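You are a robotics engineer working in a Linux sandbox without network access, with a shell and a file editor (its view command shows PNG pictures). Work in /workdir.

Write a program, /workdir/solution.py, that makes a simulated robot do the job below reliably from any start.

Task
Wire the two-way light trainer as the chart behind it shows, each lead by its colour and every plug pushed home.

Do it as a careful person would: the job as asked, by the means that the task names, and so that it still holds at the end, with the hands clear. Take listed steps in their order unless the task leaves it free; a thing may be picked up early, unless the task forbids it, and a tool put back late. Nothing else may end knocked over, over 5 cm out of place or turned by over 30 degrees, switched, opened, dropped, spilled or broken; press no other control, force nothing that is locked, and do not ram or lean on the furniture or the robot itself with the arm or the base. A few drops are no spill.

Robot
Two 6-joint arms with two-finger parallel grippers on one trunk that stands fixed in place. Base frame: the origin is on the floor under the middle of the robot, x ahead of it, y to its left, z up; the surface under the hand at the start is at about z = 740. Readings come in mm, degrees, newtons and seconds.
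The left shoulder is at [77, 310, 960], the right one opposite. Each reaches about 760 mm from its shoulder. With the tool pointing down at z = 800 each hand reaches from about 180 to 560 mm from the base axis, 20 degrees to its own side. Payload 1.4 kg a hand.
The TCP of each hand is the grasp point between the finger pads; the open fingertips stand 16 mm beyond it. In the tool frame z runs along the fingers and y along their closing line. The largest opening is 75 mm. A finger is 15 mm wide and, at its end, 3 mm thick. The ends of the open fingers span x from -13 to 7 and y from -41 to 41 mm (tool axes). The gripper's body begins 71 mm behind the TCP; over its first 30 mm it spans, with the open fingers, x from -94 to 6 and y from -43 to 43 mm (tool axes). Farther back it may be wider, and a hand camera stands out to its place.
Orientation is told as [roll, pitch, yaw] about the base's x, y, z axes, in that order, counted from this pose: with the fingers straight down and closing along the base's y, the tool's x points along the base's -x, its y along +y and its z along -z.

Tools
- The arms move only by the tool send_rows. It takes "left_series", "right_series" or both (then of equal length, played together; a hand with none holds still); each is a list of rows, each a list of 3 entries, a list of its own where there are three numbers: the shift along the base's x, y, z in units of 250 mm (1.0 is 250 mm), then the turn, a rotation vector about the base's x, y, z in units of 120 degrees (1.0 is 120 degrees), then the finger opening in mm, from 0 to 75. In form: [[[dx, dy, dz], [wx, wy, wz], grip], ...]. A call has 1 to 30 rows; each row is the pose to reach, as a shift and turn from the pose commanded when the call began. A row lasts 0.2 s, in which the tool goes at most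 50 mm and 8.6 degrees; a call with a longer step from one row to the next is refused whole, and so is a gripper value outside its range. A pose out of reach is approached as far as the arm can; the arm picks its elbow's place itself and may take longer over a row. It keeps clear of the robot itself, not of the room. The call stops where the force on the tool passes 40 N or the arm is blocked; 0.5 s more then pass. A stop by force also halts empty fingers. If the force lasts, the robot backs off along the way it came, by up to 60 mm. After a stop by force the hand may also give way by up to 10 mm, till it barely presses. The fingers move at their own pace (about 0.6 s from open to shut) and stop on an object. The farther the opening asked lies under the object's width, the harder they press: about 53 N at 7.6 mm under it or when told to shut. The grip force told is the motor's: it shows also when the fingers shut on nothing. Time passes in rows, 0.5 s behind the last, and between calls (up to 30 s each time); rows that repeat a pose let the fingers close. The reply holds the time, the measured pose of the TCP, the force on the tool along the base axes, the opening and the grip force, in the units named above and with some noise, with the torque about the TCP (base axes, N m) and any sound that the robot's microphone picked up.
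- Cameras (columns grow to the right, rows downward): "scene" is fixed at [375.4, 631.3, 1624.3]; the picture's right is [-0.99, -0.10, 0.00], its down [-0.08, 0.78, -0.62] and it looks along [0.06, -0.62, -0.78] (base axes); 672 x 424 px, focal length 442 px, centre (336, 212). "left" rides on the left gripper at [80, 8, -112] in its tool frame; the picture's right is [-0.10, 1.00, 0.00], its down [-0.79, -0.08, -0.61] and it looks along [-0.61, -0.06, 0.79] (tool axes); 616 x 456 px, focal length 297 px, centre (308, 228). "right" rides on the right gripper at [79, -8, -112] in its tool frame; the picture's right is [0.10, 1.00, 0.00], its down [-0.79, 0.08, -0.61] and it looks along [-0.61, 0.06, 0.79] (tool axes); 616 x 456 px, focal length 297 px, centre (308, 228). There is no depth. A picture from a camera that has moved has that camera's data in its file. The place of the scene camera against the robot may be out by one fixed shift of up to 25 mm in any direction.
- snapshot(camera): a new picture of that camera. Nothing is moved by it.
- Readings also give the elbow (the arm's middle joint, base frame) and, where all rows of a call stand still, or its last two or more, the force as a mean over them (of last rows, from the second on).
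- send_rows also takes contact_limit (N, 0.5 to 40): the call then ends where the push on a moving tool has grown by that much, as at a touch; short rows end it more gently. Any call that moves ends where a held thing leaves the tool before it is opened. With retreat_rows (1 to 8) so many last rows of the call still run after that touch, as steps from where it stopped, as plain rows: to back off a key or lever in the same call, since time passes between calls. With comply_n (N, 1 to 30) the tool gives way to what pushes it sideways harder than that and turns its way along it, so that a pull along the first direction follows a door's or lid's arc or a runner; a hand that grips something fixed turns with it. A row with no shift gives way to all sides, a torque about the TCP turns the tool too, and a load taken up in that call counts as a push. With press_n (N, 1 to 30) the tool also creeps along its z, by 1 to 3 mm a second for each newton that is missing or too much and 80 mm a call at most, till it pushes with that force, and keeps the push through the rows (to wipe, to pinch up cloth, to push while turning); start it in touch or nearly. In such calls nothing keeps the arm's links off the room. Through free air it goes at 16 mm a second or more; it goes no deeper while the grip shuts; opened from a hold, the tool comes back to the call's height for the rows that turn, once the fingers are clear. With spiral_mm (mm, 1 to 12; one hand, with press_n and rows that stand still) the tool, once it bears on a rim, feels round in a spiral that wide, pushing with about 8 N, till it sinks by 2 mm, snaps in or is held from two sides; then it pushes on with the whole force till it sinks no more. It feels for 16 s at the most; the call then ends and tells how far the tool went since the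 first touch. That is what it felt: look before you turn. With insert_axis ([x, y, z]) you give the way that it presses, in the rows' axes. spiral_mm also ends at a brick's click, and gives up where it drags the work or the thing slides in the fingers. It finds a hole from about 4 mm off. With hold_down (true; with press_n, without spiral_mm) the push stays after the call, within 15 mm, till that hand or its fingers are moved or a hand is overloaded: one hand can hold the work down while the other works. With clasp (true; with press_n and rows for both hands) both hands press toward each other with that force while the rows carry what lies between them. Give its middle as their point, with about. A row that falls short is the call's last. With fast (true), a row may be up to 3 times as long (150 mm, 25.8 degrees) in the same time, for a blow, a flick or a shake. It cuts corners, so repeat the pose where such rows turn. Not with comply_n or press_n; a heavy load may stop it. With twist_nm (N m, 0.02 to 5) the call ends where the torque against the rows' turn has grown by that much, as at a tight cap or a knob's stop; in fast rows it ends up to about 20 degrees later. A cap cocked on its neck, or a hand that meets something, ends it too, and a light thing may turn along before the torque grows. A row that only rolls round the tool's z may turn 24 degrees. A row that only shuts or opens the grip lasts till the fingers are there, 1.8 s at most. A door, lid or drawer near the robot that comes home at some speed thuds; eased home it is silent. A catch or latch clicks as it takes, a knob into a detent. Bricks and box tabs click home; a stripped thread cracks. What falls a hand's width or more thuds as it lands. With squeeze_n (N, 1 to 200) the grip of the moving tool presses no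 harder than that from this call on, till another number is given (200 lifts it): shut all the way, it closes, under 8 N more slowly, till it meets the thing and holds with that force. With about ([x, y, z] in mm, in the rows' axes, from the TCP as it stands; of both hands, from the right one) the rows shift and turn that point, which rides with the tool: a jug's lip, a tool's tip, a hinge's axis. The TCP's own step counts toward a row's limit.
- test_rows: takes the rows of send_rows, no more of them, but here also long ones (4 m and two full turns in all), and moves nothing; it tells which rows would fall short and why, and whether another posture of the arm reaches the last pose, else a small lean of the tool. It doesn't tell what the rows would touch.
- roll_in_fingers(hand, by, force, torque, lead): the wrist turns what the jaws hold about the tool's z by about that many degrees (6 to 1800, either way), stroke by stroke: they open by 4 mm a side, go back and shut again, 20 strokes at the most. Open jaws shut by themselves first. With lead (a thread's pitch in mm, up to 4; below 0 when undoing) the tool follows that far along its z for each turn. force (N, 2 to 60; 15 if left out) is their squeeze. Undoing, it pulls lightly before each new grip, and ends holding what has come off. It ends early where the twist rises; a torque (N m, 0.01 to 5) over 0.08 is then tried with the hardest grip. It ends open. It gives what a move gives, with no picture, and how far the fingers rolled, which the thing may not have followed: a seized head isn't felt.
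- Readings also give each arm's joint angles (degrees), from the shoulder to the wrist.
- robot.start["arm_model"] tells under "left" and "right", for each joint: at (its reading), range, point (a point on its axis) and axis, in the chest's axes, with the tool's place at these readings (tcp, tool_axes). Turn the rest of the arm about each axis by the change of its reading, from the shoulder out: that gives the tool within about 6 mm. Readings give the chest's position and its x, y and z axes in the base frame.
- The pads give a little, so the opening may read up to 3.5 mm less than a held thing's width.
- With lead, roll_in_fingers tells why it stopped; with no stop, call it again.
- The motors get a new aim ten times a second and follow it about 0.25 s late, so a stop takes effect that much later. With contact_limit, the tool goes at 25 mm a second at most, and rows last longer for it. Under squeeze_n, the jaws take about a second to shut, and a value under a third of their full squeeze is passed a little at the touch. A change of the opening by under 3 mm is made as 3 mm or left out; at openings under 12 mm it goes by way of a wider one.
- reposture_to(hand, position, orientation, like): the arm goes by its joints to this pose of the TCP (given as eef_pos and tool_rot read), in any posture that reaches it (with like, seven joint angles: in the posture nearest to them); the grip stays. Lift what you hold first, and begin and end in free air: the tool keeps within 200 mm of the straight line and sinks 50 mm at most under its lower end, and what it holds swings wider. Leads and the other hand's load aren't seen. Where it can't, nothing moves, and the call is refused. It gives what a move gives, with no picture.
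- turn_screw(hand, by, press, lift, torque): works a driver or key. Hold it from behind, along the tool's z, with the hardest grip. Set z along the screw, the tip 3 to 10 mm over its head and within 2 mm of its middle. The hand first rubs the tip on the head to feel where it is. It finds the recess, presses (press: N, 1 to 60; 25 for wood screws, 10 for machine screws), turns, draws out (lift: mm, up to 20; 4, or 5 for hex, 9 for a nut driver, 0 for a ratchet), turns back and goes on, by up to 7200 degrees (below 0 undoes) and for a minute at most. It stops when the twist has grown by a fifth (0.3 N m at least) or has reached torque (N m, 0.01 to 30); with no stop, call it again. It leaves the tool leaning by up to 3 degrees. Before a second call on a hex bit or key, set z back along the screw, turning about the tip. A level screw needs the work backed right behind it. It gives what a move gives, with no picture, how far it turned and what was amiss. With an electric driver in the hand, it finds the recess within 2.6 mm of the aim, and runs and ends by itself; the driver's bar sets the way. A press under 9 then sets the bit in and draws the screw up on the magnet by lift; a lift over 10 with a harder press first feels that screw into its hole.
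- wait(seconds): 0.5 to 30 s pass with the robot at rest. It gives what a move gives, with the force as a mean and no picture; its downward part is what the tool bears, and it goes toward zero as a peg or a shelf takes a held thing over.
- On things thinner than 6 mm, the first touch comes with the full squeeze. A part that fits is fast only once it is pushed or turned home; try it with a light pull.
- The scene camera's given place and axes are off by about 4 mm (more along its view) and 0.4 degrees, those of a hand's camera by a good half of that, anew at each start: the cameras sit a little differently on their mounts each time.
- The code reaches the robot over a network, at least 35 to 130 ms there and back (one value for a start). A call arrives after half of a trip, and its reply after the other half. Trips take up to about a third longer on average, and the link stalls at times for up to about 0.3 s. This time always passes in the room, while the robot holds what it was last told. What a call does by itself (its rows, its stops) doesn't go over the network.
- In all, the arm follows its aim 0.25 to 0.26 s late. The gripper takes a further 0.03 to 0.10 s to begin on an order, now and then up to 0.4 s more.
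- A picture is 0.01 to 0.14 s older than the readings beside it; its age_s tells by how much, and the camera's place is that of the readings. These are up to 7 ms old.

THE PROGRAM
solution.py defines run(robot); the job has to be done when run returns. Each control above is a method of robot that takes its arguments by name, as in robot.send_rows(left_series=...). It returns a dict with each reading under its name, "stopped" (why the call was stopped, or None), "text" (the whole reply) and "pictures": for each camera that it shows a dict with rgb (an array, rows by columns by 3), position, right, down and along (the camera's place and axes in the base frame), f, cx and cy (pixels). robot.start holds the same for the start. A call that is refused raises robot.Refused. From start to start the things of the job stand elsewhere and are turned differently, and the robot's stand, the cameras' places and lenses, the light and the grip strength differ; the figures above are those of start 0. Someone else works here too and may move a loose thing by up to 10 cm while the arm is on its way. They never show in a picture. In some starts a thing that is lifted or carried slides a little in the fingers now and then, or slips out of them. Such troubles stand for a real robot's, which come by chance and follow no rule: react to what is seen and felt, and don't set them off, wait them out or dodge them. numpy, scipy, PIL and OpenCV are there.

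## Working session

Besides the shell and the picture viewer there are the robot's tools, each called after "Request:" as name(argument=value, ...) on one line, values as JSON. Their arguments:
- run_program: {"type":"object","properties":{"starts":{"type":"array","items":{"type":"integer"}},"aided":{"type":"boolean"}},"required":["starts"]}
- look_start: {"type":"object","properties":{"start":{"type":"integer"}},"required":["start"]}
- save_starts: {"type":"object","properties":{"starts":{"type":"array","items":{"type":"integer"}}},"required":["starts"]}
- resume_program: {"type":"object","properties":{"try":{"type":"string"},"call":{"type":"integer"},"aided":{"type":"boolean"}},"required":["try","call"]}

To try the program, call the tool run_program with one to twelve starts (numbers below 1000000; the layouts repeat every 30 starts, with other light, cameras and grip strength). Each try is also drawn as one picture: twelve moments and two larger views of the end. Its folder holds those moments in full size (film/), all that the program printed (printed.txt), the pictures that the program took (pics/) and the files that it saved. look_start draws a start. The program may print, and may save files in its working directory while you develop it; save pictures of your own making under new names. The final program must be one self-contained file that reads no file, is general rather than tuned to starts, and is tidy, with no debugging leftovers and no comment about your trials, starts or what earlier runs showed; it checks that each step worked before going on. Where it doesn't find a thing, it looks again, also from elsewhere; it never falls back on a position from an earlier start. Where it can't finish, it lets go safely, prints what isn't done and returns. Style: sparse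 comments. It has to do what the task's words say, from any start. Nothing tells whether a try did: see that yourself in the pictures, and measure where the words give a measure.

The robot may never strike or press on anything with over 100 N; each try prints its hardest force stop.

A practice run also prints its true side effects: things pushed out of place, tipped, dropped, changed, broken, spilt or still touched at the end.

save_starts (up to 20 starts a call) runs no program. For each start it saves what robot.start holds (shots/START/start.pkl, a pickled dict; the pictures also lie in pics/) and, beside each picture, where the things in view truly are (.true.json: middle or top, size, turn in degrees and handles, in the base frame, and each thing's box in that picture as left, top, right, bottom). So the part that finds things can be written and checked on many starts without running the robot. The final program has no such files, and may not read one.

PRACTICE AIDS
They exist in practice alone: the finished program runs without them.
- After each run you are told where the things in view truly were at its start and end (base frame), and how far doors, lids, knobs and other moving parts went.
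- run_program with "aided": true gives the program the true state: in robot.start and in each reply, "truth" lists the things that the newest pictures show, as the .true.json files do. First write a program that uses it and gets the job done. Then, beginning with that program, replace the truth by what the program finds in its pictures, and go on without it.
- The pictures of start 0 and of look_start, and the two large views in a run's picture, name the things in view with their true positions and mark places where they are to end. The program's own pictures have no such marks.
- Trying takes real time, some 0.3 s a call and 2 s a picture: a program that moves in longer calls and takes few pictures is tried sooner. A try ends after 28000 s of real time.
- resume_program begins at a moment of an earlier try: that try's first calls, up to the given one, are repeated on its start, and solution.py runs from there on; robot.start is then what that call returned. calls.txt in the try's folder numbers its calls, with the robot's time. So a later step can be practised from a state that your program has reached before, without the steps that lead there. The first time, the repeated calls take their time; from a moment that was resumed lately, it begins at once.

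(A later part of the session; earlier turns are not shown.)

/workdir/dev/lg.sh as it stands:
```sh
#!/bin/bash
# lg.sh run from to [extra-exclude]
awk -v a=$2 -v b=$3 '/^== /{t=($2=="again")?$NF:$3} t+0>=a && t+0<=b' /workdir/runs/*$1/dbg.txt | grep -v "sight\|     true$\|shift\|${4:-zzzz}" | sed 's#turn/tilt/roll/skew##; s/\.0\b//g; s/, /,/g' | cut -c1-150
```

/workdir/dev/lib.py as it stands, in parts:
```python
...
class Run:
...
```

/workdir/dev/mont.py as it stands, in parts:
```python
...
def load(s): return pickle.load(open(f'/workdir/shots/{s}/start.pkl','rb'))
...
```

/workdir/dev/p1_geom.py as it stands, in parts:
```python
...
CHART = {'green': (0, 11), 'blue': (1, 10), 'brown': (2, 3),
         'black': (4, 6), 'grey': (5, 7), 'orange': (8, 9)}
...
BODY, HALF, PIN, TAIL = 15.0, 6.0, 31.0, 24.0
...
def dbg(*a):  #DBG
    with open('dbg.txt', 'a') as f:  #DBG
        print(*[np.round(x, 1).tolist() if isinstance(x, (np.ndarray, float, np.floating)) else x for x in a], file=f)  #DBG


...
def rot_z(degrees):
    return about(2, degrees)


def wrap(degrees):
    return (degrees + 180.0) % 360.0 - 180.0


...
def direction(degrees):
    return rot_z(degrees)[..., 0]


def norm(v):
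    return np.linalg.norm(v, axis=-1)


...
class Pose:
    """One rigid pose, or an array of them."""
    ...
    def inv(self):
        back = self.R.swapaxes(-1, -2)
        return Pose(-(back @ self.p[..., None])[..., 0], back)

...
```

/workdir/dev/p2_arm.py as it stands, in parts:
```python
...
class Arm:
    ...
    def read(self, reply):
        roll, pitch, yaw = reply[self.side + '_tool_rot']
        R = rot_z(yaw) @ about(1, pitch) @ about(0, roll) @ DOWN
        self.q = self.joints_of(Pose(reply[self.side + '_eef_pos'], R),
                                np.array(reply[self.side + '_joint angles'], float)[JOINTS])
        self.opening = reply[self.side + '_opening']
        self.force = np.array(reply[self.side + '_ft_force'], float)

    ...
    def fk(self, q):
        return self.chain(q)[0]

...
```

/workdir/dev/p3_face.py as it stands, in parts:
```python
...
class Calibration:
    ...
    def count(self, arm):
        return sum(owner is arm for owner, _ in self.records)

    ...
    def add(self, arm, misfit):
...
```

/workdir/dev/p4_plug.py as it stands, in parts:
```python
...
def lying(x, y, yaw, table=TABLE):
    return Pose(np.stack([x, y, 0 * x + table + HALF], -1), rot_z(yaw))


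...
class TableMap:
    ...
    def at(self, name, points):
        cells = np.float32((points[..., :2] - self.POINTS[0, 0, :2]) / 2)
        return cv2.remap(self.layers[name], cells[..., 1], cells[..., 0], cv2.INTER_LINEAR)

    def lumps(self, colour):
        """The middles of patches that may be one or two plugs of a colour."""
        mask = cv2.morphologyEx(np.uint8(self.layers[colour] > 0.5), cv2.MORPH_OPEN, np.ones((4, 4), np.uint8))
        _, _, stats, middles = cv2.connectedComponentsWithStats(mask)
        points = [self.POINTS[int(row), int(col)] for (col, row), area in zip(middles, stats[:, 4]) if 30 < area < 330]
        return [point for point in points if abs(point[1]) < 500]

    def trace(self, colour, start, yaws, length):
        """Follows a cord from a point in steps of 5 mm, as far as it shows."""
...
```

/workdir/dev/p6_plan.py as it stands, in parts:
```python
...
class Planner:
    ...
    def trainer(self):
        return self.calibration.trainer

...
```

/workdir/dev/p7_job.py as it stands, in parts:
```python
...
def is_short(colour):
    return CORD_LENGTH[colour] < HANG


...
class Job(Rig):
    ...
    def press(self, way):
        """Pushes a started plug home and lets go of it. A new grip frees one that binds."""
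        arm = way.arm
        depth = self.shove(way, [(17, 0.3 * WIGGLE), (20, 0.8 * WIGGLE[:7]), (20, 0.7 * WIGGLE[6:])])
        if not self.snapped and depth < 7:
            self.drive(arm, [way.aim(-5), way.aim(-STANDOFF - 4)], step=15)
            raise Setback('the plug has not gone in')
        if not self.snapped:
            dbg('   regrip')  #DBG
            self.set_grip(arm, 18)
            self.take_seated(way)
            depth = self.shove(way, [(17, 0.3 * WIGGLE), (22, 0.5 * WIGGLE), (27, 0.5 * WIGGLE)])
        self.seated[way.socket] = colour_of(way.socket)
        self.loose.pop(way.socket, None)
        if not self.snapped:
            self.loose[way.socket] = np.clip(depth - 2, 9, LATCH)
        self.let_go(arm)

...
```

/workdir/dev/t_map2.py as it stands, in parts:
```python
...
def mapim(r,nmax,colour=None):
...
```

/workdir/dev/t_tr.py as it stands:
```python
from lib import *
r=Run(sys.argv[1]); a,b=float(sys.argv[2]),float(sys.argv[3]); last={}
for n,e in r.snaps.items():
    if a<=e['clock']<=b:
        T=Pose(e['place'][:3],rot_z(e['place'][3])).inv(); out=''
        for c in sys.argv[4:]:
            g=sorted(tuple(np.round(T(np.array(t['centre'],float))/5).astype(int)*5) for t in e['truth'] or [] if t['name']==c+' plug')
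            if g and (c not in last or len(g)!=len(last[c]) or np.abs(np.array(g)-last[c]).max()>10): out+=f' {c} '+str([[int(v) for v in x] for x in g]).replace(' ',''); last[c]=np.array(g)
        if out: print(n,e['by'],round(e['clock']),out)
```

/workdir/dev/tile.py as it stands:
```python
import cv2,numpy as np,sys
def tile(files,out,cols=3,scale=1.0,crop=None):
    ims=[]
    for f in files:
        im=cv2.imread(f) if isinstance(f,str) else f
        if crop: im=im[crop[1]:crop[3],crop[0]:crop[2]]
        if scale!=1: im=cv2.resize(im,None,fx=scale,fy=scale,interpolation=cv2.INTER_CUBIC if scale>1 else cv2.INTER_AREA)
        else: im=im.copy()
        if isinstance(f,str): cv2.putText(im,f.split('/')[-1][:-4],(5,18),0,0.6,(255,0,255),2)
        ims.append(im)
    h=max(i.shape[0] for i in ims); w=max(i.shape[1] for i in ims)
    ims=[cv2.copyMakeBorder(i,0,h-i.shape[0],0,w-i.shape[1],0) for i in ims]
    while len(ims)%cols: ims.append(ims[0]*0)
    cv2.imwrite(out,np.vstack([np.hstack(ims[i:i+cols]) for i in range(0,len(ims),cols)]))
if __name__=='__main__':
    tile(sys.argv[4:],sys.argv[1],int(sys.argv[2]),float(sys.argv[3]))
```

```bash
cd /workdir/dev && cat > t_peck.py <<'E'
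import glob,re,sys,numpy as np
num=lambda l:[float(x) for x in re.findall(r'-?\d+\.?\d*',l)]
out=[]
for f in sorted(glob.glob('/workdir/runs/02[34]*/dbg.txt')):
    L=open(f).read().splitlines()
    for i,l in enumerate(L):
        if l.startswith('   tried'):
            m=next(x for x in L[i::-1] if x.startswith('   met')); j=next(k for k in range(i,0,-1) if L[k].startswith('  seen'))
            met=num(m)[2:]; tr=num(l); seen=num(L[j]); sg=num(L[j-1]) if 'sight' in L[j-1] else [0]*9
            nxt=next((x for x in L[i+1:] if x.startswith(('   push','    crept','   met','   hold','  SET','  set'))),'')
            acc=nxt.startswith('   push')
            end=next((k for k in range(i+1,len(L)) if L[k].startswith('== ') and not L[k].startswith('== again')),len(L))
            blk=L[i:end]
            res='-' if not acc else 'LEFT' if any('left its' in x or 'not gone' in x for x in blk) else 'in' if any(x.startswith('   push') and x.endswith('True') for x in blk) else '?'
            out.append((res,met[0],tr[0],tr[0]-met[0],met[3],seen[0],sg[1],sg[2],sg[3],f.split('/')[-2]))
for res in ('in','?','LEFT','-'):
    a=np.array([o[1:9] for o in out if o[0]==res]); print(res,len(a))
    if res in('in','-'): print(np.percentile(a,[0,3,10,50,90,97,100],axis=0).round(1))
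    else:
        for o in out:
            if o[0]==res: print(np.round(o[1:9],1).tolist(),o[9])
E
python3 t_peck.py
```

```text
in 214
[[  0.4  10.9   5.5  -9.5 -22.1  33.   48.   -3.4]
 [  1.8  11.9   6.5  -6.5 -19.7  47.   62.   -2.1]
 [  3.6  13.1   7.4  -6.  -18.5  52.   67.   -1.6]
 [  6.8  15.3   8.5  -4.1 -15.6  81.   82.   -0.4]
 [  9.2  18.1  11.1  -2.5 -13.1 129.7  86.    0.4]
 [ 10.6  21.3  12.3  -1.7 -11.7 142.   87.6   1.4]
 [ 17.2  26.3  14.5  -0.2  -9.5 151.   92.    3. ]]
? 9
[7.5, 16.4, 8.9, -2.1, -15.6, 78.0, 92.0, 0.8] 023_start17
[7.9, 12.2, 4.3, -1.4, -11.6, 74.0, 94.0, 1.3] 023_start17
[5.9, 13.9, 8.0, -3.3, -17.9, 81.0, 85.0, 0.1] 023_start17
[7.8, 14.3, 6.5, -2.5, -12.7, 55.0, 77.0, 0.4] 023_start17
[8.7, 18.6, 9.9, -5.8, -11.2, 130.0, 83.0, 0.2] 023_start4
[2.9, 9.2, 6.3, -4.6, -12.1, 86.0, 78.0, -0.5] 023_start9
[6.1, 13.0, 6.9, -2.5, -17.0, 83.0, 79.0, 0.7] 024_start11
[7.1, 15.0, 7.9, -3.0, -14.6, 79.0, 95.0, -0.3] 024_start17
[7.6, 12.3, 4.7, -2.3, -17.5, 67.0, 84.0, 0.2] 024_start17
LEFT 10
[10.1, 12.8, 2.7, -1.6, -13.8, 70.0, 83.0, 1.6] 023_start27
[11.7, 15.0, 3.3, -2.5, -16.1, 96.0, 78.0, -2.4] 023_start27
[11.7, 14.2, 2.5, -3.1, -15.0, 87.0, 78.0, -0.4] 023_start7
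[17.0, 18.9, 1.9, -2.4, -11.1, 53.0, 71.0, -0.4] 023_start7
[2.3, 9.1, 6.8, -5.8, -15.5, 79.0, 78.0, 0.0] 024_start10
[2.9, 9.8, 6.9, -4.1, -17.0, 72.0, 72.0, -0.3] 024_start10
[8.2, 15.6, 7.4, -4.8, -12.1, 66.0, 64.0, 0.0] 024_start11
[10.3, 12.9, 2.6, -4.4, -12.7, 91.0, 77.0, -0.1] 024_start15
[2.9, 10.3, 7.4, -6.7, -0.5, 67.0, 81.0, 0.7] 024_start17
[10.6, 16.7, 6.1, -2.4, -21.9, 133.0, 87.0, -2.6] 024_start6
- 91
[[-5.80e+00 -8.10e+00 -8.10e+00 -8.90e+00 -1.96e+01  5.00e+01  6.40e+01
  -2.80e+00]
 [-2.90e+00 -1.20e+00  1.70e+00 -8.30e+00 -1.96e+01  5.20e+01  6.40e+01
  -2.40e+00]
 [-1.20e+00  9.00e-01  1.80e+00 -6.90e+00 -1.92e+01  5.60e+01  6.50e+01
  -1.50e+00]
 [ 1.20e+00  3.60e+00  2.40e+00 -5.00e+00 -1.65e+01  7.60e+01  7.80e+01
   1.00e-01]
 [ 4.30e+00  6.90e+00  3.40e+00 -3.50e+00 -1.37e+01  9.40e+01  8.40e+01
   7.00e-01]
 [ 5.70e+00  1.00e+01  4.60e+00 -2.60e+00 -1.21e+01  1.24e+02  8.53e+01
   7.00e-01]
 [ 8.40e+00  1.18e+01  4.90e+00 -2.30e+00 -5.00e-01  1.46e+02  8.80e+01
   7.00e-01]]
```

```bash
cd /workdir/dev && python3 t_tr.py 024_start3 170 510 grey green | cut -c1-150; python3 t_tr.py 024_start13 50 330 grey blue orange | cut -c1-170; python3 t_map2.py 024_start3 green 30 38 46 52
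```

```text
27 inspect 175  grey [[-15,325,-35],[30,330,-35]]
30 grasp 190  grey [[-15,325,-35]] green [[-125,225,-35],[-80,220,-35]]
31 lift 198  green [[-130,225,0],[-80,220,-35]]
32 inspect 218  grey [[-15,325,-35],[30,330,-35]] green [[-80,215,-35]]
37 insert 246  grey [[-75,205,-35],[-70,275,-35]] green [[-5,110,-35]]
53 grasp 349  grey [[-80,195,-35]]
54 inspect 368  grey [[-155,80,-35],[-105,-10,-35]]
57 inspect 383  grey [[-105,-10,-35]] green [[-95,-35,-35]]
58 inspect 385  grey [[-155,80,-35],[-105,-10,-35]]
60 inspect 404  grey [[-145,-260,-325],[-115,-175,-30]]
61 grasp 408  grey [[-115,-180,-30]] green [[-70,-215,-35]]
62 lift 416  grey [[-245,-205,-215]] green [[-70,-220,0]]
63 insert 429  grey [[-230,-200,-775]] green [[-45,225,0]]
64 inspect 448  green [[-35,230,-35]]
77 inspect 506  green [[-35,230,-35],[5,-205,0]]
15 inspect 56  grey [[-160,290,-35],[-110,290,-35]] blue [[-85,-280,-35],[-70,-205,-35]] orange [[-35,-315,-35],[10,-305,-35]]
20 insert 92  grey [[-210,265,-50],[-160,85,-35]]
27 insert 181  grey [[-285,50,-775],[-155,-210,-775]]
39 inspect 294  blue [[-295,-45,-720],[-225,260,-775]] orange [[-60,-290,-35],[15,-290,-35]]
```

View /workdir/dev/t.png

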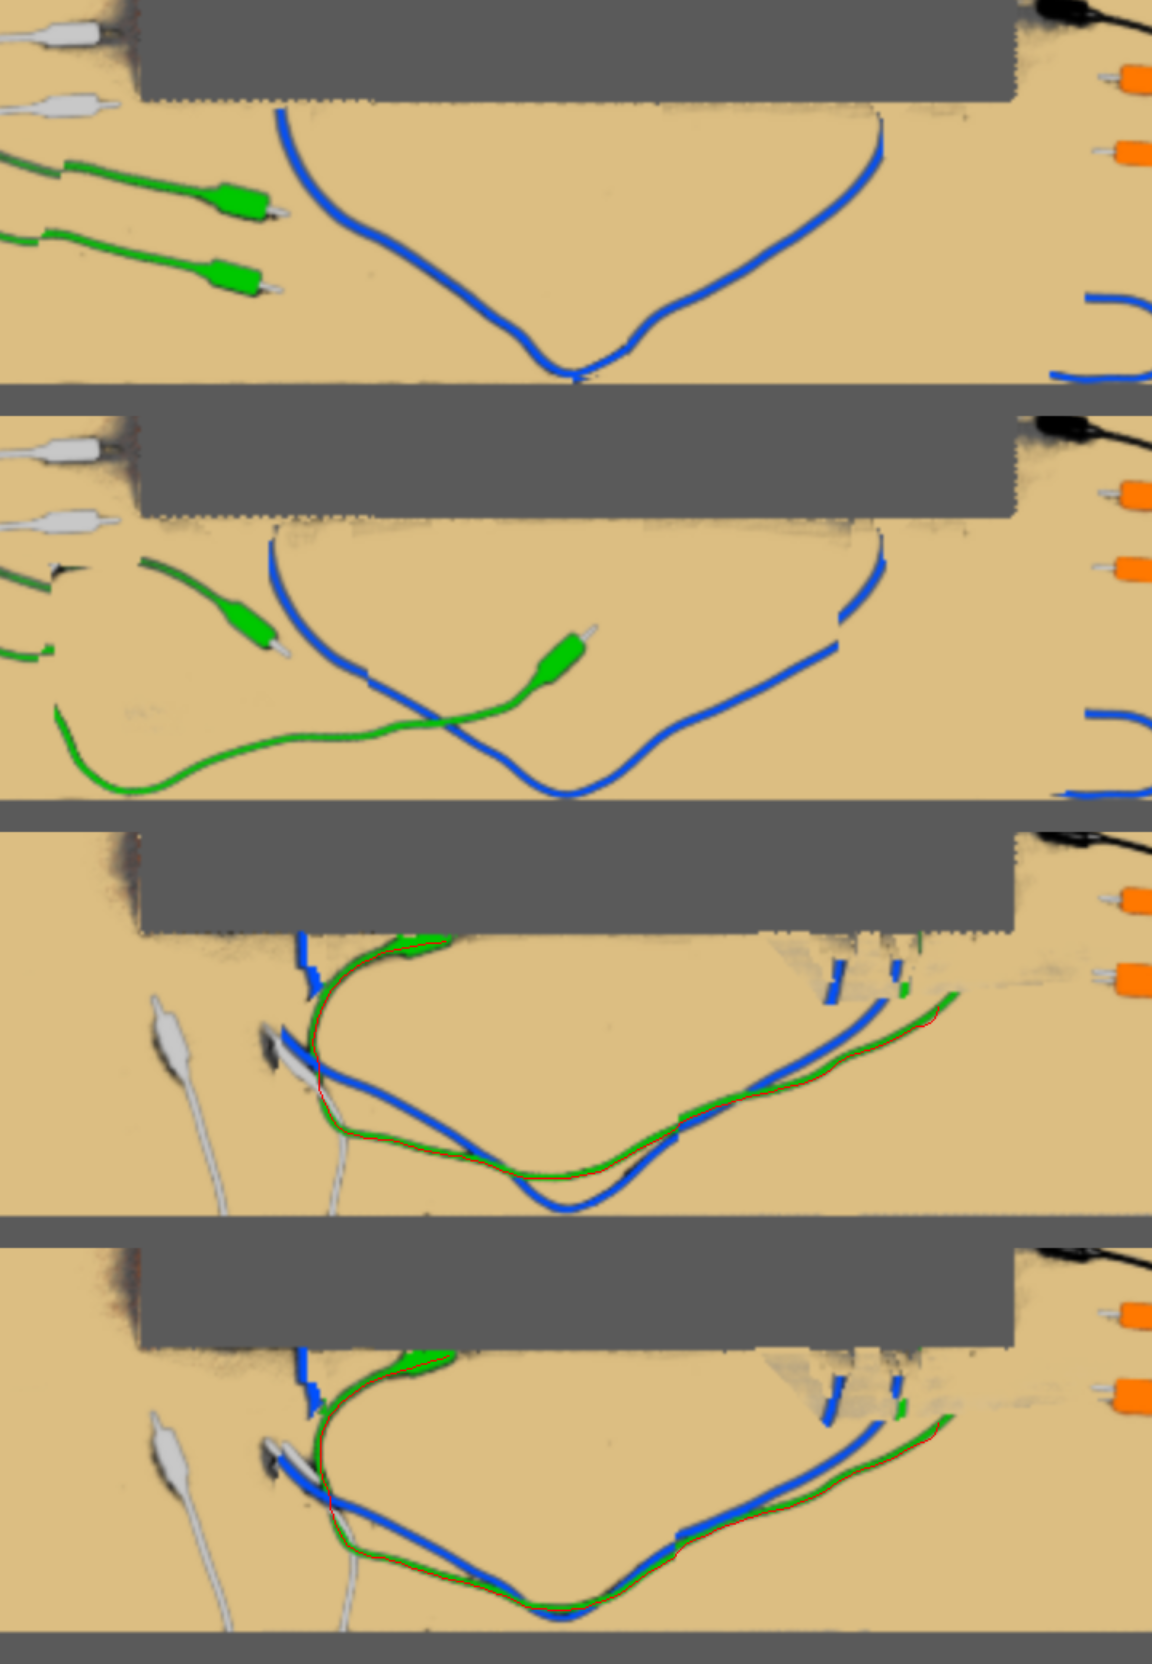

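```bash
cd /workdir/dev && ./lg.sh 024_start3 403 480 "crept" | cut -c1-170; ./lg.sh 024_start8 225 350 "crept\|scan" | cut -c1-170
```

```text
== green 444 [1,10,11]
  scan 64 green true [-42,227,25]
  scan 65 green true [-42,227,25]
  !! lag [-0.2,-0.9,3.2,-1.8,0.3,-0.7] q [-18.7,63.5,23.8,79.5,87.3,-13.9] F [1.8,-1,-0.3]
  scan 66 green true [-42,227,25]
  scan 67 green 0.66/0.28@[-36,208,22] true [-42,227,25]
  scan 68 green 0.58/0.00@[-41,210,22] true [-42,227,25]
 plan green 0 left 40.3 40.3 0 [-41.4,210.3] 21.8  0 42 -16 -30 True
  scan 69 green 0.63/0.12@[-33,204,20] true [-42,227,25]
  SETBACK the hand is held back
== green 472.3 [1,10,11]
  scan 70 green 0.69/0.00@[-39,208,21] true [-42,227,25]
  scan 71 green true [-42,227,25]
  scan 72 green true [-42,227,25]
  scan 73 green true [-42,227,25]
  scan 74 green 0.68/0.26@[-37,209,22] true [-42,227,25]
  scan 75 green 0.63/0.00@[-41,211,21] true [-42,227,25]
 plan green 0 left 51 51 0 [-40.5,210.6] 21.5  0 42 -16 -20 True
  scan 76 green 0.59/0.07@[-32,206,21] true [-42,227,25]
  !! lag [0.3,2,1.2,4.1,0.9,0] q [26,35.7,116.7,-17.4,96.5,30.2] F [0.4,0,6.6]
  SETBACK the hand is held back
== green 225.2 [1,10,11]
 plan green 0 left 15.1 15.1 6.400000095367432 [-32.3,190.3] 9.5  0 34 0 0 True
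  touch [-1.1,-0.2,-2.3] gap -2.3 F [-4.1,1.3,6.4]
  grip 11
  !! caught [1.2,-5.1,-1,3.7,1.1,0.5] F [8.9,-2.7,-17.5]
  setback with plug: a lead is caught
  rest 4.3 [-80,234,20]
  !! caught [0.8,-2.8,-2.7,-1.2,0.7,0.4] F [0.6,2,-7.9]
  SETBACK a lead is caught
== green 269.4 [1,10,11]
  !! lag [-0.3,2.2,-3.2,2.1,-0.5,-0.3] q [-16.1,58,35.3,74.3,86.4,-14.9] F [-4.9,1.3,-1.5]
 plan green 0 left 29 29 0 [-45.3,199.5] 38  0 42 16 -10 True
 tug 20.7 right [-139.8,124.1] [-122.2,-45.2] [-84.9,73.4] 72.6
  touch [-0.9,1,-0.5] gap 0.7 F [-0.6,-0.1,7.5]
  grip 1.8
== green 310.3 [1,10,11]
 plan green 0 left 3.5 3.5 6 [-115.2,76.5] 67.2  0 25 0 -10 True
  touch [-2.2,-0.6,-0.3] gap -0.3 F [-0.7,0.6,5.4]
  grip 11.2
  lifted 46 11.2 stray [11,0]
   hold [-2.7,-0.2,-0.2] 102
  !! caught [-3.4,-1.4,1.7,11,8.2,-4.4] F [3.3,-14.8,-5.2]
  setback with plug: a lead is caught
  rest 2 [-56,72,0]
  SETBACK a lead is caught
```

```bash
cd /workdir/dev && ./lg.sh 024_start13 220 245 "crept" | cut -c1-170; python3 - <<'E'
from lib import *
r=Run('024_start13')
for t,e in r.log:
    if t=='move' and 272<e['clock']<296:
        a=r.arms[e['side']]; T=Pose(r.snaps[38]['place'][:3],rot_z(r.snaps[38]['place'][3])).inv()
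        print(e['clock'],e['by'][-2:],T(a.fk(e['q']).p).round(),e['F'],e['opening'],e['text'][:0], 'thud' in e['text'])
E
cat > t_all.py <<'E'
from lib import *
for s in range(30):
    d=glob.glob(f'/workdir/shots/{s}/pics/*scene*.true.json')+glob.glob(f'/workdir/shots/{s}/*scene*.true.json')
    t=json.load(open(d[0]))
    if s==0: print(type(t), str(t)[:600])
E
python3 t_all.py
```

```text
== blue 239.5 [0,11]
  scan 35 blue 0.70/0.00@[-94,-299,92] 0.68/0.13@[-76,-220,109] true [-81,-289,93] [-65,-210,112]
 plan blue 1 right 50.5 25.5 3.299999952316284 [-75.9,-220.1] 108.9  0 25 -16 -10 False
 tug 31.2 right [-58.1,-265.7] [-78,-76.5] [-77.2,-125.7] -89.2
  touch [0.4,-0.9,-3.4] gap -2.8 F [-1.3,-1.1,6.1]
  touch [-1.2,0.3,-3.2] gap -2.7 F [-1,-0.5,4.7]
  touch [-1,-0.1,-2.5] gap -2 F [-2.4,0.3,5.5]
  grip 1.9
  !! 291.3 None thud,thud,thud
272.5 ['go', 'drive'] [ -47. -255.   -1.] [-0.8  0.   1.3] 18.1  False
274.5 ['go', 'drive'] [ -46. -254.   -0.] [-1.3 -0.3  1. ] 18.1  False
276.3 ['set_down', 'drive'] [ -45. -255.  -25.] [-1.  -0.5  4.7] 18.1  False
277.3 ['go', 'drive'] [ -52. -256.   -7.] [ 0.8  0.7 -0.4] 18.1  False
279.3 ['go', 'drive'] [ -49. -255.   -2.] [ 0.3 -0.2  1.5] 18.1  False
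281.3 ['go', 'drive'] [ -48. -255.   -0.] [-2.2  0.5 -0.3] 18.1  False
283.1 ['set_down', 'drive'] [ -47. -256.  -25.] [-2.4  0.3  5.5] 18.1  False
284.1 ['grasp', 'set_grip'] [ -50. -256.  -26.] [-0.5 -0.5  6. ] 1.9  False
285.4 ['tug', 'tow'] [ -58. -231.  -10.] [ 1.8 -0.7 -0.1] 1.9  False
286.4 ['tug', 'tow'] [ -63. -175.    2.] [-0.9 -1.2 -0.7] 1.9  False
287.4 ['tug', 'tow'] [ -66. -117.   10.] [-3.2 -2.5  0.3] 1.9  False
288.7 ['tug', 'tow'] [-71. -59.  -7.] [1.9 0.  0.8] 1.9  False
289.7 ['let_go', 'set_grip'] [-72. -59.  -8.] [-1.3 -0.2  0.2] 24.8  False
291.3 ['go', 'drive'] [-77. -63.  49.] [ 0.  -0.1 -1.3] 24.8  True
294.1 ['go', 'drive'] [ -97. -134.  108.] [2.5 1.4 0.2] 50.0  False
<class 'dict'> {'time_s': 0.0, 'things': [{'name': 'brown patch lead', 'centre': [591.0, 377.0, 743.0], 'corners': [[586.0, 437.0, 742.0], [557.0, 427.0, 742.0], [592.0, 300.0, 746.0], [636.0, 314.0, 746.0]], 'top_z': 746.0, 'box': [218, 342, 250, 418]}, {'name': 'brown plug', 'centre': [645.0, 285.0, 746.0], 'size': [12.0, 12.0, 46.0], 'yaw': -162.0, 'tilt': 90, 'foot_top_z': [740.0, 752.0], 'box': [215, 322, 222, 347]}, {'name': 'brown plug', 'centre': [601.0, 272.0, 746.0], 'size': [12.0, 12.0, 46.0], 'yaw': -162.0, 'tilt': 90, 'foot_top_z': [740.0, 752.0], 'box': [238, 317, 245, 343]}, {'name': 'black pa
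```

```bash
cd /workdir/dev && python3 - <<'E'
from lib import *
import collections
tugs=0
for d in sorted(glob.glob('/workdir/runs/02[1-4]_*')):
    try: log,_=pickle.load(open(d+'/log.pkl','rb'))
    except Exception as e: continue
    mv=[e for t,e in log if t=='move']
    for i,e in enumerate(mv):
        if e['by'][-2:]==['let_go','set_grip'] and mv[i-1]['opening']<6: tugs+=1
        if 'thud' in e['text']: print(d.split('/')[-1],e['clock'],e['by'],e['text'].count('thud'),[round(m['opening']) for m in mv[i-3:i+1]])
print(tugs)
E
cat > t_all.py <<'E'
from lib import *
ims=[]
for s in range(30):
    t=json.load(open(glob.glob(f'/workdir/shots/{s}/pics/*scene*.true.json')[0]))['things']
    tr=[x for x in t if 'trainer' in x['name']]
    if s==0: print(tr[0]); print(sorted({x['name'] for x in t}))
    break
E
python3 t_all.py; python3 -c "
import pickle
t=pickle.load(open('trainers2.pkl','rb')); print(type(t), str(t)[:300])"
```

```text
024_start13 174.8 ['bring', 'carry', 'tow'] 2 [11, 11, 11, 11]
024_start13 291.3 ['move', 'go', 'drive'] 3 [2, 2, 25, 25]
024_start3 417.7 ['bring', 'carry', 'tow'] 2 [26, 11, 11, 11]
35
<class 'dict'> {0: (array([468.4597092 , -72.73466473, 780.        ]), np.float64(0.5797490477561951)), 1: (array([ 514.34250349, -164.01904744,  780.        ]), np.float64(-0.41159057617187494)), 2: (array([515.77274694, -17.71778436, 780.        ]), np.float64(-0.09355926513671875)), 3: (array([ 526.26679482, -1Traceback (most recent call last):
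  File "/workdir/dev/t_all.py", line 6, in <module>
    if s==0: print(tr[0]); print(sorted({x['name'] for x in t}))
                   ~~^^^
IndexError: list index out of range
```

```bash
cd /workdir/dev && cat > t_all.py <<'E'
from lib import *
T=pickle.load(open('trainers2.pkl','rb'))
for s in range(30):
    th={}
    for f in glob.glob(f'/workdir/shots/{s}/pics/*.true.json'):
        for x in json.load(open(f))['things']: th[x['name'],tuple(x['centre'])]=x
    F=Pose(T[s][0],rot_z(T[s][1])); out=f'{s:2d} y{F.p[1]:4.0f}'
    for c in ('green','blue','grey','orange'):
        ps=[(F.inv()(np.array(x['centre'],float)-8*direction(x['yaw']+90)),wrap(x['yaw']+90-F.yaw)) for x in th.values() if x['name']==c+' plug']
        ps.sort(key=lambda p:-p[0][0])
        out+=f' {c[:3]} '+' '.join(f'{p[0]:.0f},{p[1]:.0f}' for p,y in ps)+(f' <{ps[0][1]:.0f}' if ps else '')
    print(out)
E
python3 t_all.py
```

```text
 0 y -73 gre  blu -68,-217 -112,-207 <76 gre -13,311 -59,316 <-98 ora 0,-367 -45,-359 <78
 1 y-164 gre  blu -69,-164 -113,-176 <104 gre 20,324 -23,343 <-114 ora 35,-306 -9,-320 <106
 2 y -18 gre -85,189 <-74 blu -100,-200 -145,-210 <103 gre -19,283 -64,273 <-79 ora 20,-376 -24,-387 <104
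 3 y-109 gre -82,198 -127,202 <-104 blu -112,-128 -158,-124 <85 gre 30,301 -14,301 <-88 ora 4,-366 -42,-363 <86
 4 y-173 gre  blu -57,-153 -98,-130 <61 gre -17,259 -63,276 <-112 ora -12,-362 -57,-374 <104
 5 y -11 gre -16,165 <-83 blu 2,-210 -42,-198 <75 gre -50,231 -96,231 <-88 ora 58,-340 19,-364 <121
 6 y -70 gre  blu -29,-76 -75,-69 <80 gre -3,299 -46,280 <-59 ora -10,-230 -56,-230 <90
 7 y  36 gre  blu -39,-267 -84,-254 <74 gre 12,313 -33,308 <-83 ora -54,-353 -99,-342 <79
 8 y -86 gre -58,194 -105,196 <-90 blu -67,-30 -111,-46 <109 gre -76,281 -122,261 <-76 ora -45,-255 -83,-228 <54
 9 y-128 gre  blu -17,-56 -61,-70 <108 gre 48,367 10,366 <-104 ora -10,-357 -56,-364 <98
10 y -16 gre -46,139 -88,121 <-67 blu -83,-216 -122,-192 <58 gre -21,283 -58,265 <-52 ora 5,-345 -41,-341 <86
11 y -69 gre  blu -32,-151 -78,-154 <94 gre -16,357 -54,331 <-55 ora -48,-303 -93,-302 <88
12 y-119 gre -50,206 <-56 blu -47,-175 -92,-183 <101 gre -9,337 -50,357 <-114 ora -23,-354 -59,-325 <53
13 y  25 gre  blu -83,-212 -102,-291 <110 gre -107,296 -153,301 <-96 ora -10,-319 -54,-327 <104
14 y -22 gre  blu -44,-231 -83,-256 <124 gre 87,317 41,310 <-82 ora 19,-305 -23,-326 <114
15 y -49 gre  blu -64,-144 -109,-140 <84 gre -31,309 -76,319 <-106 ora 16,-342 -27,-356 <108
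16 y -64 gre  blu -46,-159 -91,-151 <80 gre -65,265 -109,277 <-104 ora -16,-338 -60,-349 <105
17 y-418 gre  blu -55,-74 -101,-73 <88 gre 0,341 -39,314 <-56 ora 13,-320 -33,-315 <83
18 y-122 gre  blu -29,-73 -68,-48 <57 gre -19,330 -63,315 <-71 ora -19,-301 -60,-278 <60
19 y -75 gre -49,212 <-115 blu -61,-53 -104,-39 <73 gre -60,308 -106,309 <-91 ora -1,-312 -47,-306 <83
20 y-113 gre  blu -36,-105 -82,-101 <85 gre -73,267 -119,266 <-87 ora 12,-339 -32,-328 <77
21 y  25 gre  blu -71,-49 -110,-73 <121 gre -10,368 -58,373 <-103 ora -10,-301 -56,-300 <89
22 y-120 gre  blu -66,-165 -108,-184 <115 gre 3,308 -42,298 <-63 ora 9,-339 -35,-327 <76
23 y -81 gre -104,128 <-72 blu -46,-241 -90,-228 <73 gre -81,287 <-102 ora 10,-299 -36,-304 <96
24 y  33 gre  blu -84,-49 -130,-49 <90 gre 54,322 10,335 <-106 ora -43,-246 -55,-260 <127
25 y 126 gre -16,56 <-113 blu -75,-85 -120,-76 <78 gre -21,338 -65,322 <-70 ora 24,-305 <93
26 y-119 gre  blu -44,-97 -90,-96 <88 gre 3,306 -41,320 <-108 ora -13,-222 -58,-235 <107
27 y-104 gre -141,162 <-89 blu -123,-8 -169,-3 <84 gre -100,389 <-56 ora -44,-256 -82,-283 <126
28 y-111 gre  blu -85,-225 -125,-203 <61 gre 19,318 -24,334 <-111 ora 44,-332 -2,-330 <87
29 y  24 gre  blu -36,-194 -86,-192 <89 gre -107,264 -175,273 <-88 ora -52,-251 -99,-259 <88
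```

```bash
cd /workdir/dev && cat t_seat.py | head -20; grep -h "gap [0-9]* [0-9-]\|== again" /workdir/runs/024_start3/dbg.txt | grep -v touch | awk '/again/{printf "| A%s d%s mf%s ",$3,$6,$7} /gap/{if($2==2||$2==10||$2==11||$2==9)printf "g%s=%s ",$2,$3}'; echo; python3 - <<'E'
from lib import *
r=Run('024_start3'); last={}
for n,e in r.snaps.items():
    for t in e['truth'] or []:
        if 'plug' in t['name'] and 775<t['centre'][2]<785 and t['centre'][0]>505:
            k=(t['name'][:3],round(t['centre'][1]/6)); v=t['centre'][0]
            if last.get(k)!=v and k[0] in('bro','blu','gre'): print(f"{e['clock']:.0f}:{k[0]}{t['centre'][1]:.0f}={v:.0f}",end=' '); last[k]=v
E
./lg.sh 024_start3 1440 1500 "scan\|crept" | cut -c1-120 | tail -24
```

```text
from lib import *
for d in sorted(glob.glob('/workdir/runs/%s*'%sys.argv[1])):
    if not os.path.isdir(d) or 'start17' in d: continue
    r=Run(d.split('/')[-1]); hist=collections.defaultdict(list)
    for n,e in r.snaps.items():
        T=Pose(e['place'][:3],rot_z(e['place'][3]))
        for s,col in e['seated'].items():
            ts=[t for t in e['truth'] or [] if t['name']==col+' plug' and abs(T.inv()(np.array(t['centre'],float))[1]-SOCKET_Y[s])<25 and 776<t['centre'][2]<784 and t['centre'][0]>450]
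            if ts and e['by']!='press_again':
                x=int(ts[0]['centre'][0])%50
                if not hist[s] or hist[s][-1][0]!=x: hist[s].append((x,round(e['clock'])))
    print(d[-8:],'; '.join(f'{s}:'+'>'.join(f'{x}'+(f'@{t}' if i else '') for i,(x,t) in enumerate(h)) for s,h in sorted(hist.items())))
| A2 d10.3 mf30 | A9 d12.6 mf30 g2=1.3 g9=0.7 g10=1.9 g11=1.9 | A11 d12.4 mf30 | A11 d11.3 mf30 | A11 d9.0 mf30 | A0 d11.6 mf30 | A11 d9.0 mf30 | A10 d12.4 mf30 | A2 d13.0 mf30 g2=4.0 g9=1.7 g10=0.6 g11=0.3 | A6 d13.3 mf30 | A2 d10.3 mf30 | A9 d12.6 mf30 g2=4.0 g9=0.2 g10=0.5 g11=0.3 | A2 d10.3 mf30 g2=4.0 g9=0.1 g10=0.5 g11=0.3 | A2 d10.3 mf30 g2=4.0 g9=0.2 g10=0.5 g11=0.2 
112:blu69=508 135:blu69=513 175:blu-309=511 506:gre-345=511 702:bro188=636 756:bro-21=513 795:bro33=510 833:bro33=511 1271:bro33=510 1327:gre105=508 1371:gre105=513 1431:blu-309=513 1473:gre-345=513 1500:bro33=511 == grey 1448 [0,1,2,3,4,6,8,9,10,11]
 tug 500
  SETBACK no plug within reach was found
== again 2 left -46 13 30 1475.9
   push 22 [19.8,2.3,0.8] F [-22.7,-0.3,5.3] [0.4,0.4] True
   eased [14.8,0.4,-0.5] F [-1.4,0.6,3]
  gap 0 -0.1
  gap 1 0.2
  gap 2 4
  gap 3 0.1
  gap 4 -0
  gap 8 0.4
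  gap 6 1
  gap 9 1.7
  gap 10 0.6
  gap 11 0.3
```

```bash
cd /workdir/dev && python3 - <<'E'
from lib import *
r=Run('024_start3')
ns=[n for n,e in r.snaps.items() if e['by']=='review'][::4]; ts=[n for n,e in r.snaps.items() if e['by']=='take_seated' and e['clock']>1470]
print(ns,ts)
ims=[]
for n in ns[:2]+ts[:1]+ts[-1:]:
    im=cv2.imread(r.files[n-1])[::-1,::-1][110:350,160:460].copy(); cv2.putText(im,str(n),(5,22),0,0.6,(255,0,255),2); ims.append(im)
tile(ims,'t.png',4,1.3)
E
./lg.sh 024_start3 1530 1600 "scan\|crept\|gap" | cut -c1-120 | sed -n 4,16p
```

```text
[133, 179, 198, 213, 228] [178, 184, 194, 195, 197, 211, 212, 226, 227]
   push 20 [17.1,2.4,1.2] F [-22.3,0.4,5.7] [0,0.7] False
   eased [11.8,-0.4,-0.6] F [-1.1,0.2,0.3]
   regrip
   push 17 [16.1,1.6,0.7] F [-19.6,-0.5,3.6] [0.3,0.3] False
   push 22 [17.4,2.1,0.8] F [-26.1,-0.6,4.2] [0.5,0.5] False
   push 27 [18.5,2.4,0.9] F [-30.4,-0.5,4.6] [0.5,0.5] False
   eased [11.4,-1.3,-0.5] F [0.1,0,0.4]
```

View /workdir/dev/t.png

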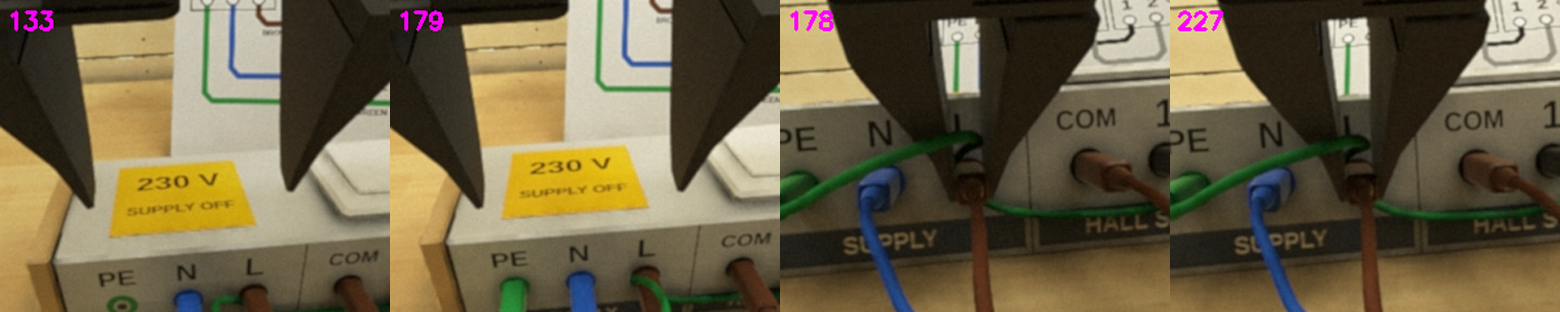

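```bash
cd /workdir/dev && mkdir -p old/b24 && cp p[1-9]*_*.py old/b24/ && python3 - <<'E'
import re
s=open('p4_plug.py').read()
s=s.replace('''    def lumps(self, colour):''','''    def touch(self, colour, other):
        """Whether a lead lies on, under or close by another."""
        inside = (self.POINTS[..., 0] < 150) & (np.abs(self.POINTS[..., 1]) < 500)
        gap = 2 * cv2.distanceTransform(np.uint8(self.layers[other] < 0.7), cv2.DIST_L2, 3)
        return (inside & (self.layers[colour] > 0.6) & (gap > 4) & (gap < 18)).sum() > 20

    def lumps(self, colour):''')
open('p4_plug.py','w').write(s)
E
cat > t_touch.py <<'E'
from t_map2 import *
ims=[]
for s in sys.argv[1:]:
    r=Run(s)
    n=[n for n,e in r.snaps.items() if e['by']=='inspect'][5]
    im,m,v=mapim(r,n)
    out=[]
    for a in ('grey','brown','orange','black'):
        for b in ('green','blue'):
            inside = (m.POINTS[..., 0] < 150) & (np.abs(m.POINTS[..., 1]) < 500)
            gap = 2 * cv2.distanceTransform(np.uint8(m.layers[b] < 0.7), cv2.DIST_L2, 3)
            c=(inside & (m.layers[a] > 0.6) & (gap > 4) & (gap < 18)).sum()
            if c: out.append(f'{a[:3]}/{b[:3]}={c}')
    print(s,*out)
    im=im[-360:].copy(); cv2.putText(im,s,(500,20),0,0.8,(255,0,255),2); ims.append(im)
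tile(ims,'t.png',3,0.46)
E
ls /workdir/runs | grep "^02[23]" | tr '\n' ' '; python3 t_touch.py 024_start{2,3,6,8,10,11,12,13,15,17} 023_start{0,1,4,5,7,9,25,27} 2>&1 | tail -20
```

```text
022_start17 023_start0 023_start1 023_start14 023_start17 023_start2 023_start27 023_start4 023_start5 023_start7 023_start9 024_start8 gre/gre=271 gre/blu=18 bro/blu=49 ora/blu=195 bla/gre=1 bla/blu=14
024_start10 gre/gre=62 gre/blu=8
024_start11 gre/gre=25 gre/blu=202 bro/blu=2 ora/blu=113
024_start12 gre/gre=10 gre/blu=17 bro/blu=20 ora/blu=153 bla/gre=3
024_start13 gre/gre=191 gre/blu=14 bro/blu=21 ora/blu=273 bla/blu=1
024_start15 gre/gre=336 gre/blu=15 bro/gre=58 ora/gre=30 bla/gre=45
024_start17 gre/gre=145 gre/blu=15 bla/gre=2
023_start0 gre/gre=61 gre/blu=9
023_start1 gre/gre=8 gre/blu=23 bro/blu=5 ora/blu=162
023_start4 gre/gre=115 gre/blu=15 bla/gre=5
023_start5 gre/gre=187 gre/blu=9 bla/gre=23
023_start7 gre/gre=120 gre/blu=30 bro/blu=124 ora/blu=481 bla/gre=7
023_start9 gre/gre=13 gre/blu=17 bla/blu=12
Traceback (most recent call last):
  File "/workdir/dev/t_touch.py", line 4, in <module>
    r=Run(s)
  File "/workdir/dev/lib.py", line 8, in __init__
    s.dir=glob.glob(f'/workdir/runs/*{name}')[-1]
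          ~~~~~~~~~~~~~~~~~~~~~~~~~~~~~~~~~~~^^^^
IndexError: list index out of range
```

View /workdir/dev/t.png

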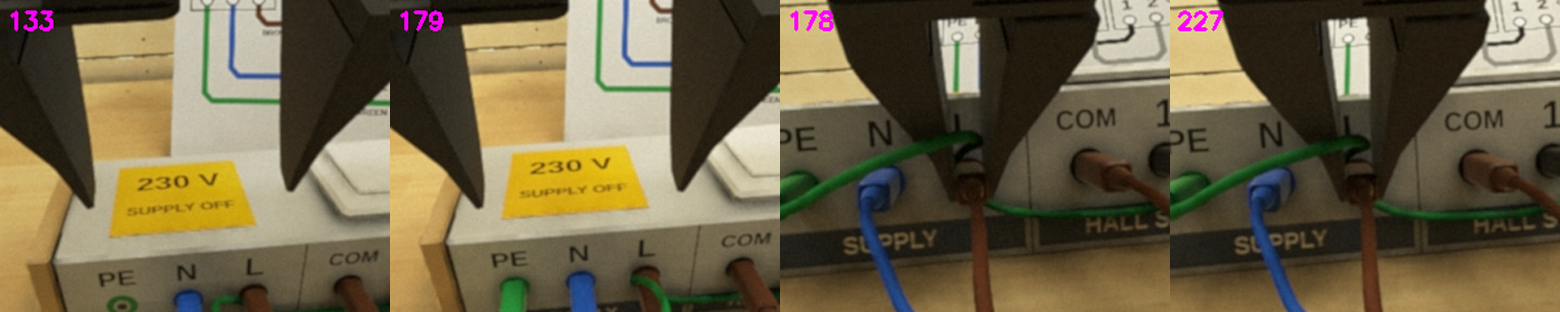

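```bash
cd /workdir/dev && python3 - <<'E'
s=open('p4_plug.py').read()
a=s.index('    def touch(self'); b=s.index('    def lumps(')
s=s[:a]+'''    def touches(self, colour, plug, other):
        """Whether a plug or its half of a short lead lies on, under or close by another lead."""
        path = np.vstack([plug([[PIN, 0, 0], [0, 0, 0]])[:, :2], self.trace(colour, plug([-TAIL, 0, 0]), plug.yaw + 180, 170)])
        return (self.at(other, path[:, None] + 14 * direction(np.arange(0, 360, 10))[:, :2]) > 0.7).sum() > 4

'''+s[b:]
open('p4_plug.py','w').write(s)
E
cat > t_touch.py <<'E'
from t_map2 import *
ims=[]
for s in sys.argv[1:]:
    r=Run(s)
    ns=[n for n,e in r.snaps.items() if e['by']=='inspect'][:6]
    im,m,v=mapim(r,ns[-1])
    out=set(); cnt=collections.defaultdict(list)
    for n in ns:
        for c,_,_,found in r.snaps[n]['scans']:
            for sc,p,yaw in found:
                pose=v.trainer.inv()@lying(p[0],p[1],yaw)
                if sc>0.45 and all(norm(pose.p-o)>25 for o in cnt[c]): cnt[c].append(pose.p)
                if is_short(c) and sc>0.45:
                    for b in ('green','blue'):
                        if m.touches(c,pose,b): out.add(c[:4]+'/'+b[:4])
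    print(s,*sorted(out),[len(cnt[c]) for c in CHART])
    im=im[-360:].copy(); cv2.putText(im,s,(500,20),0,0.8,(255,0,255),2); ims.append(im)
tile(ims,'t.png',3,0.46)
E
python3 t_touch.py 024_start{2,3,6,8,10,11,12,13,15,17} 023_start{0,1,4,5,7,9,14,27} 2>&1 | tail -20
```

```text
024_start2 [2, 2, 1, 2, 2, 1]
024_start3 grey/gree [2, 2, 1, 2, 2, 2]
024_start6 grey/gree [2, 2, 3, 1, 2, 1]
024_start8 grey/gree oran/blue [2, 2, 2, 0, 2, 2]
024_start10 grey/gree [2, 2, 2, 2, 2, 2]
024_start11 oran/blue [2, 2, 1, 3, 2, 2]
024_start12 oran/blue [2, 2, 2, 2, 0, 3]
024_start13 grey/gree oran/blue [2, 2, 2, 2, 2, 2]
024_start15 brow/gree grey/gree [2, 2, 2, 2, 2, 1]
024_start17 grey/gree [2, 2, 1, 2, 2, 2]
023_start0 [2, 2, 2, 0, 2, 1]
023_start1 oran/blue [2, 2, 2, 2, 2, 2]
023_start4 [2, 2, 2, 1, 0, 2]
023_start5 grey/gree [2, 2, 2, 2, 2, 4]
023_start7 grey/gree oran/blue [2, 2, 2, 1, 1, 2]
023_start9 [2, 2, 2, 2, 1, 2]
023_start14 oran/blue [2, 2, 1, 2, 0, 2]
023_start27 [2, 2, 0, 1, 1, 2]
```

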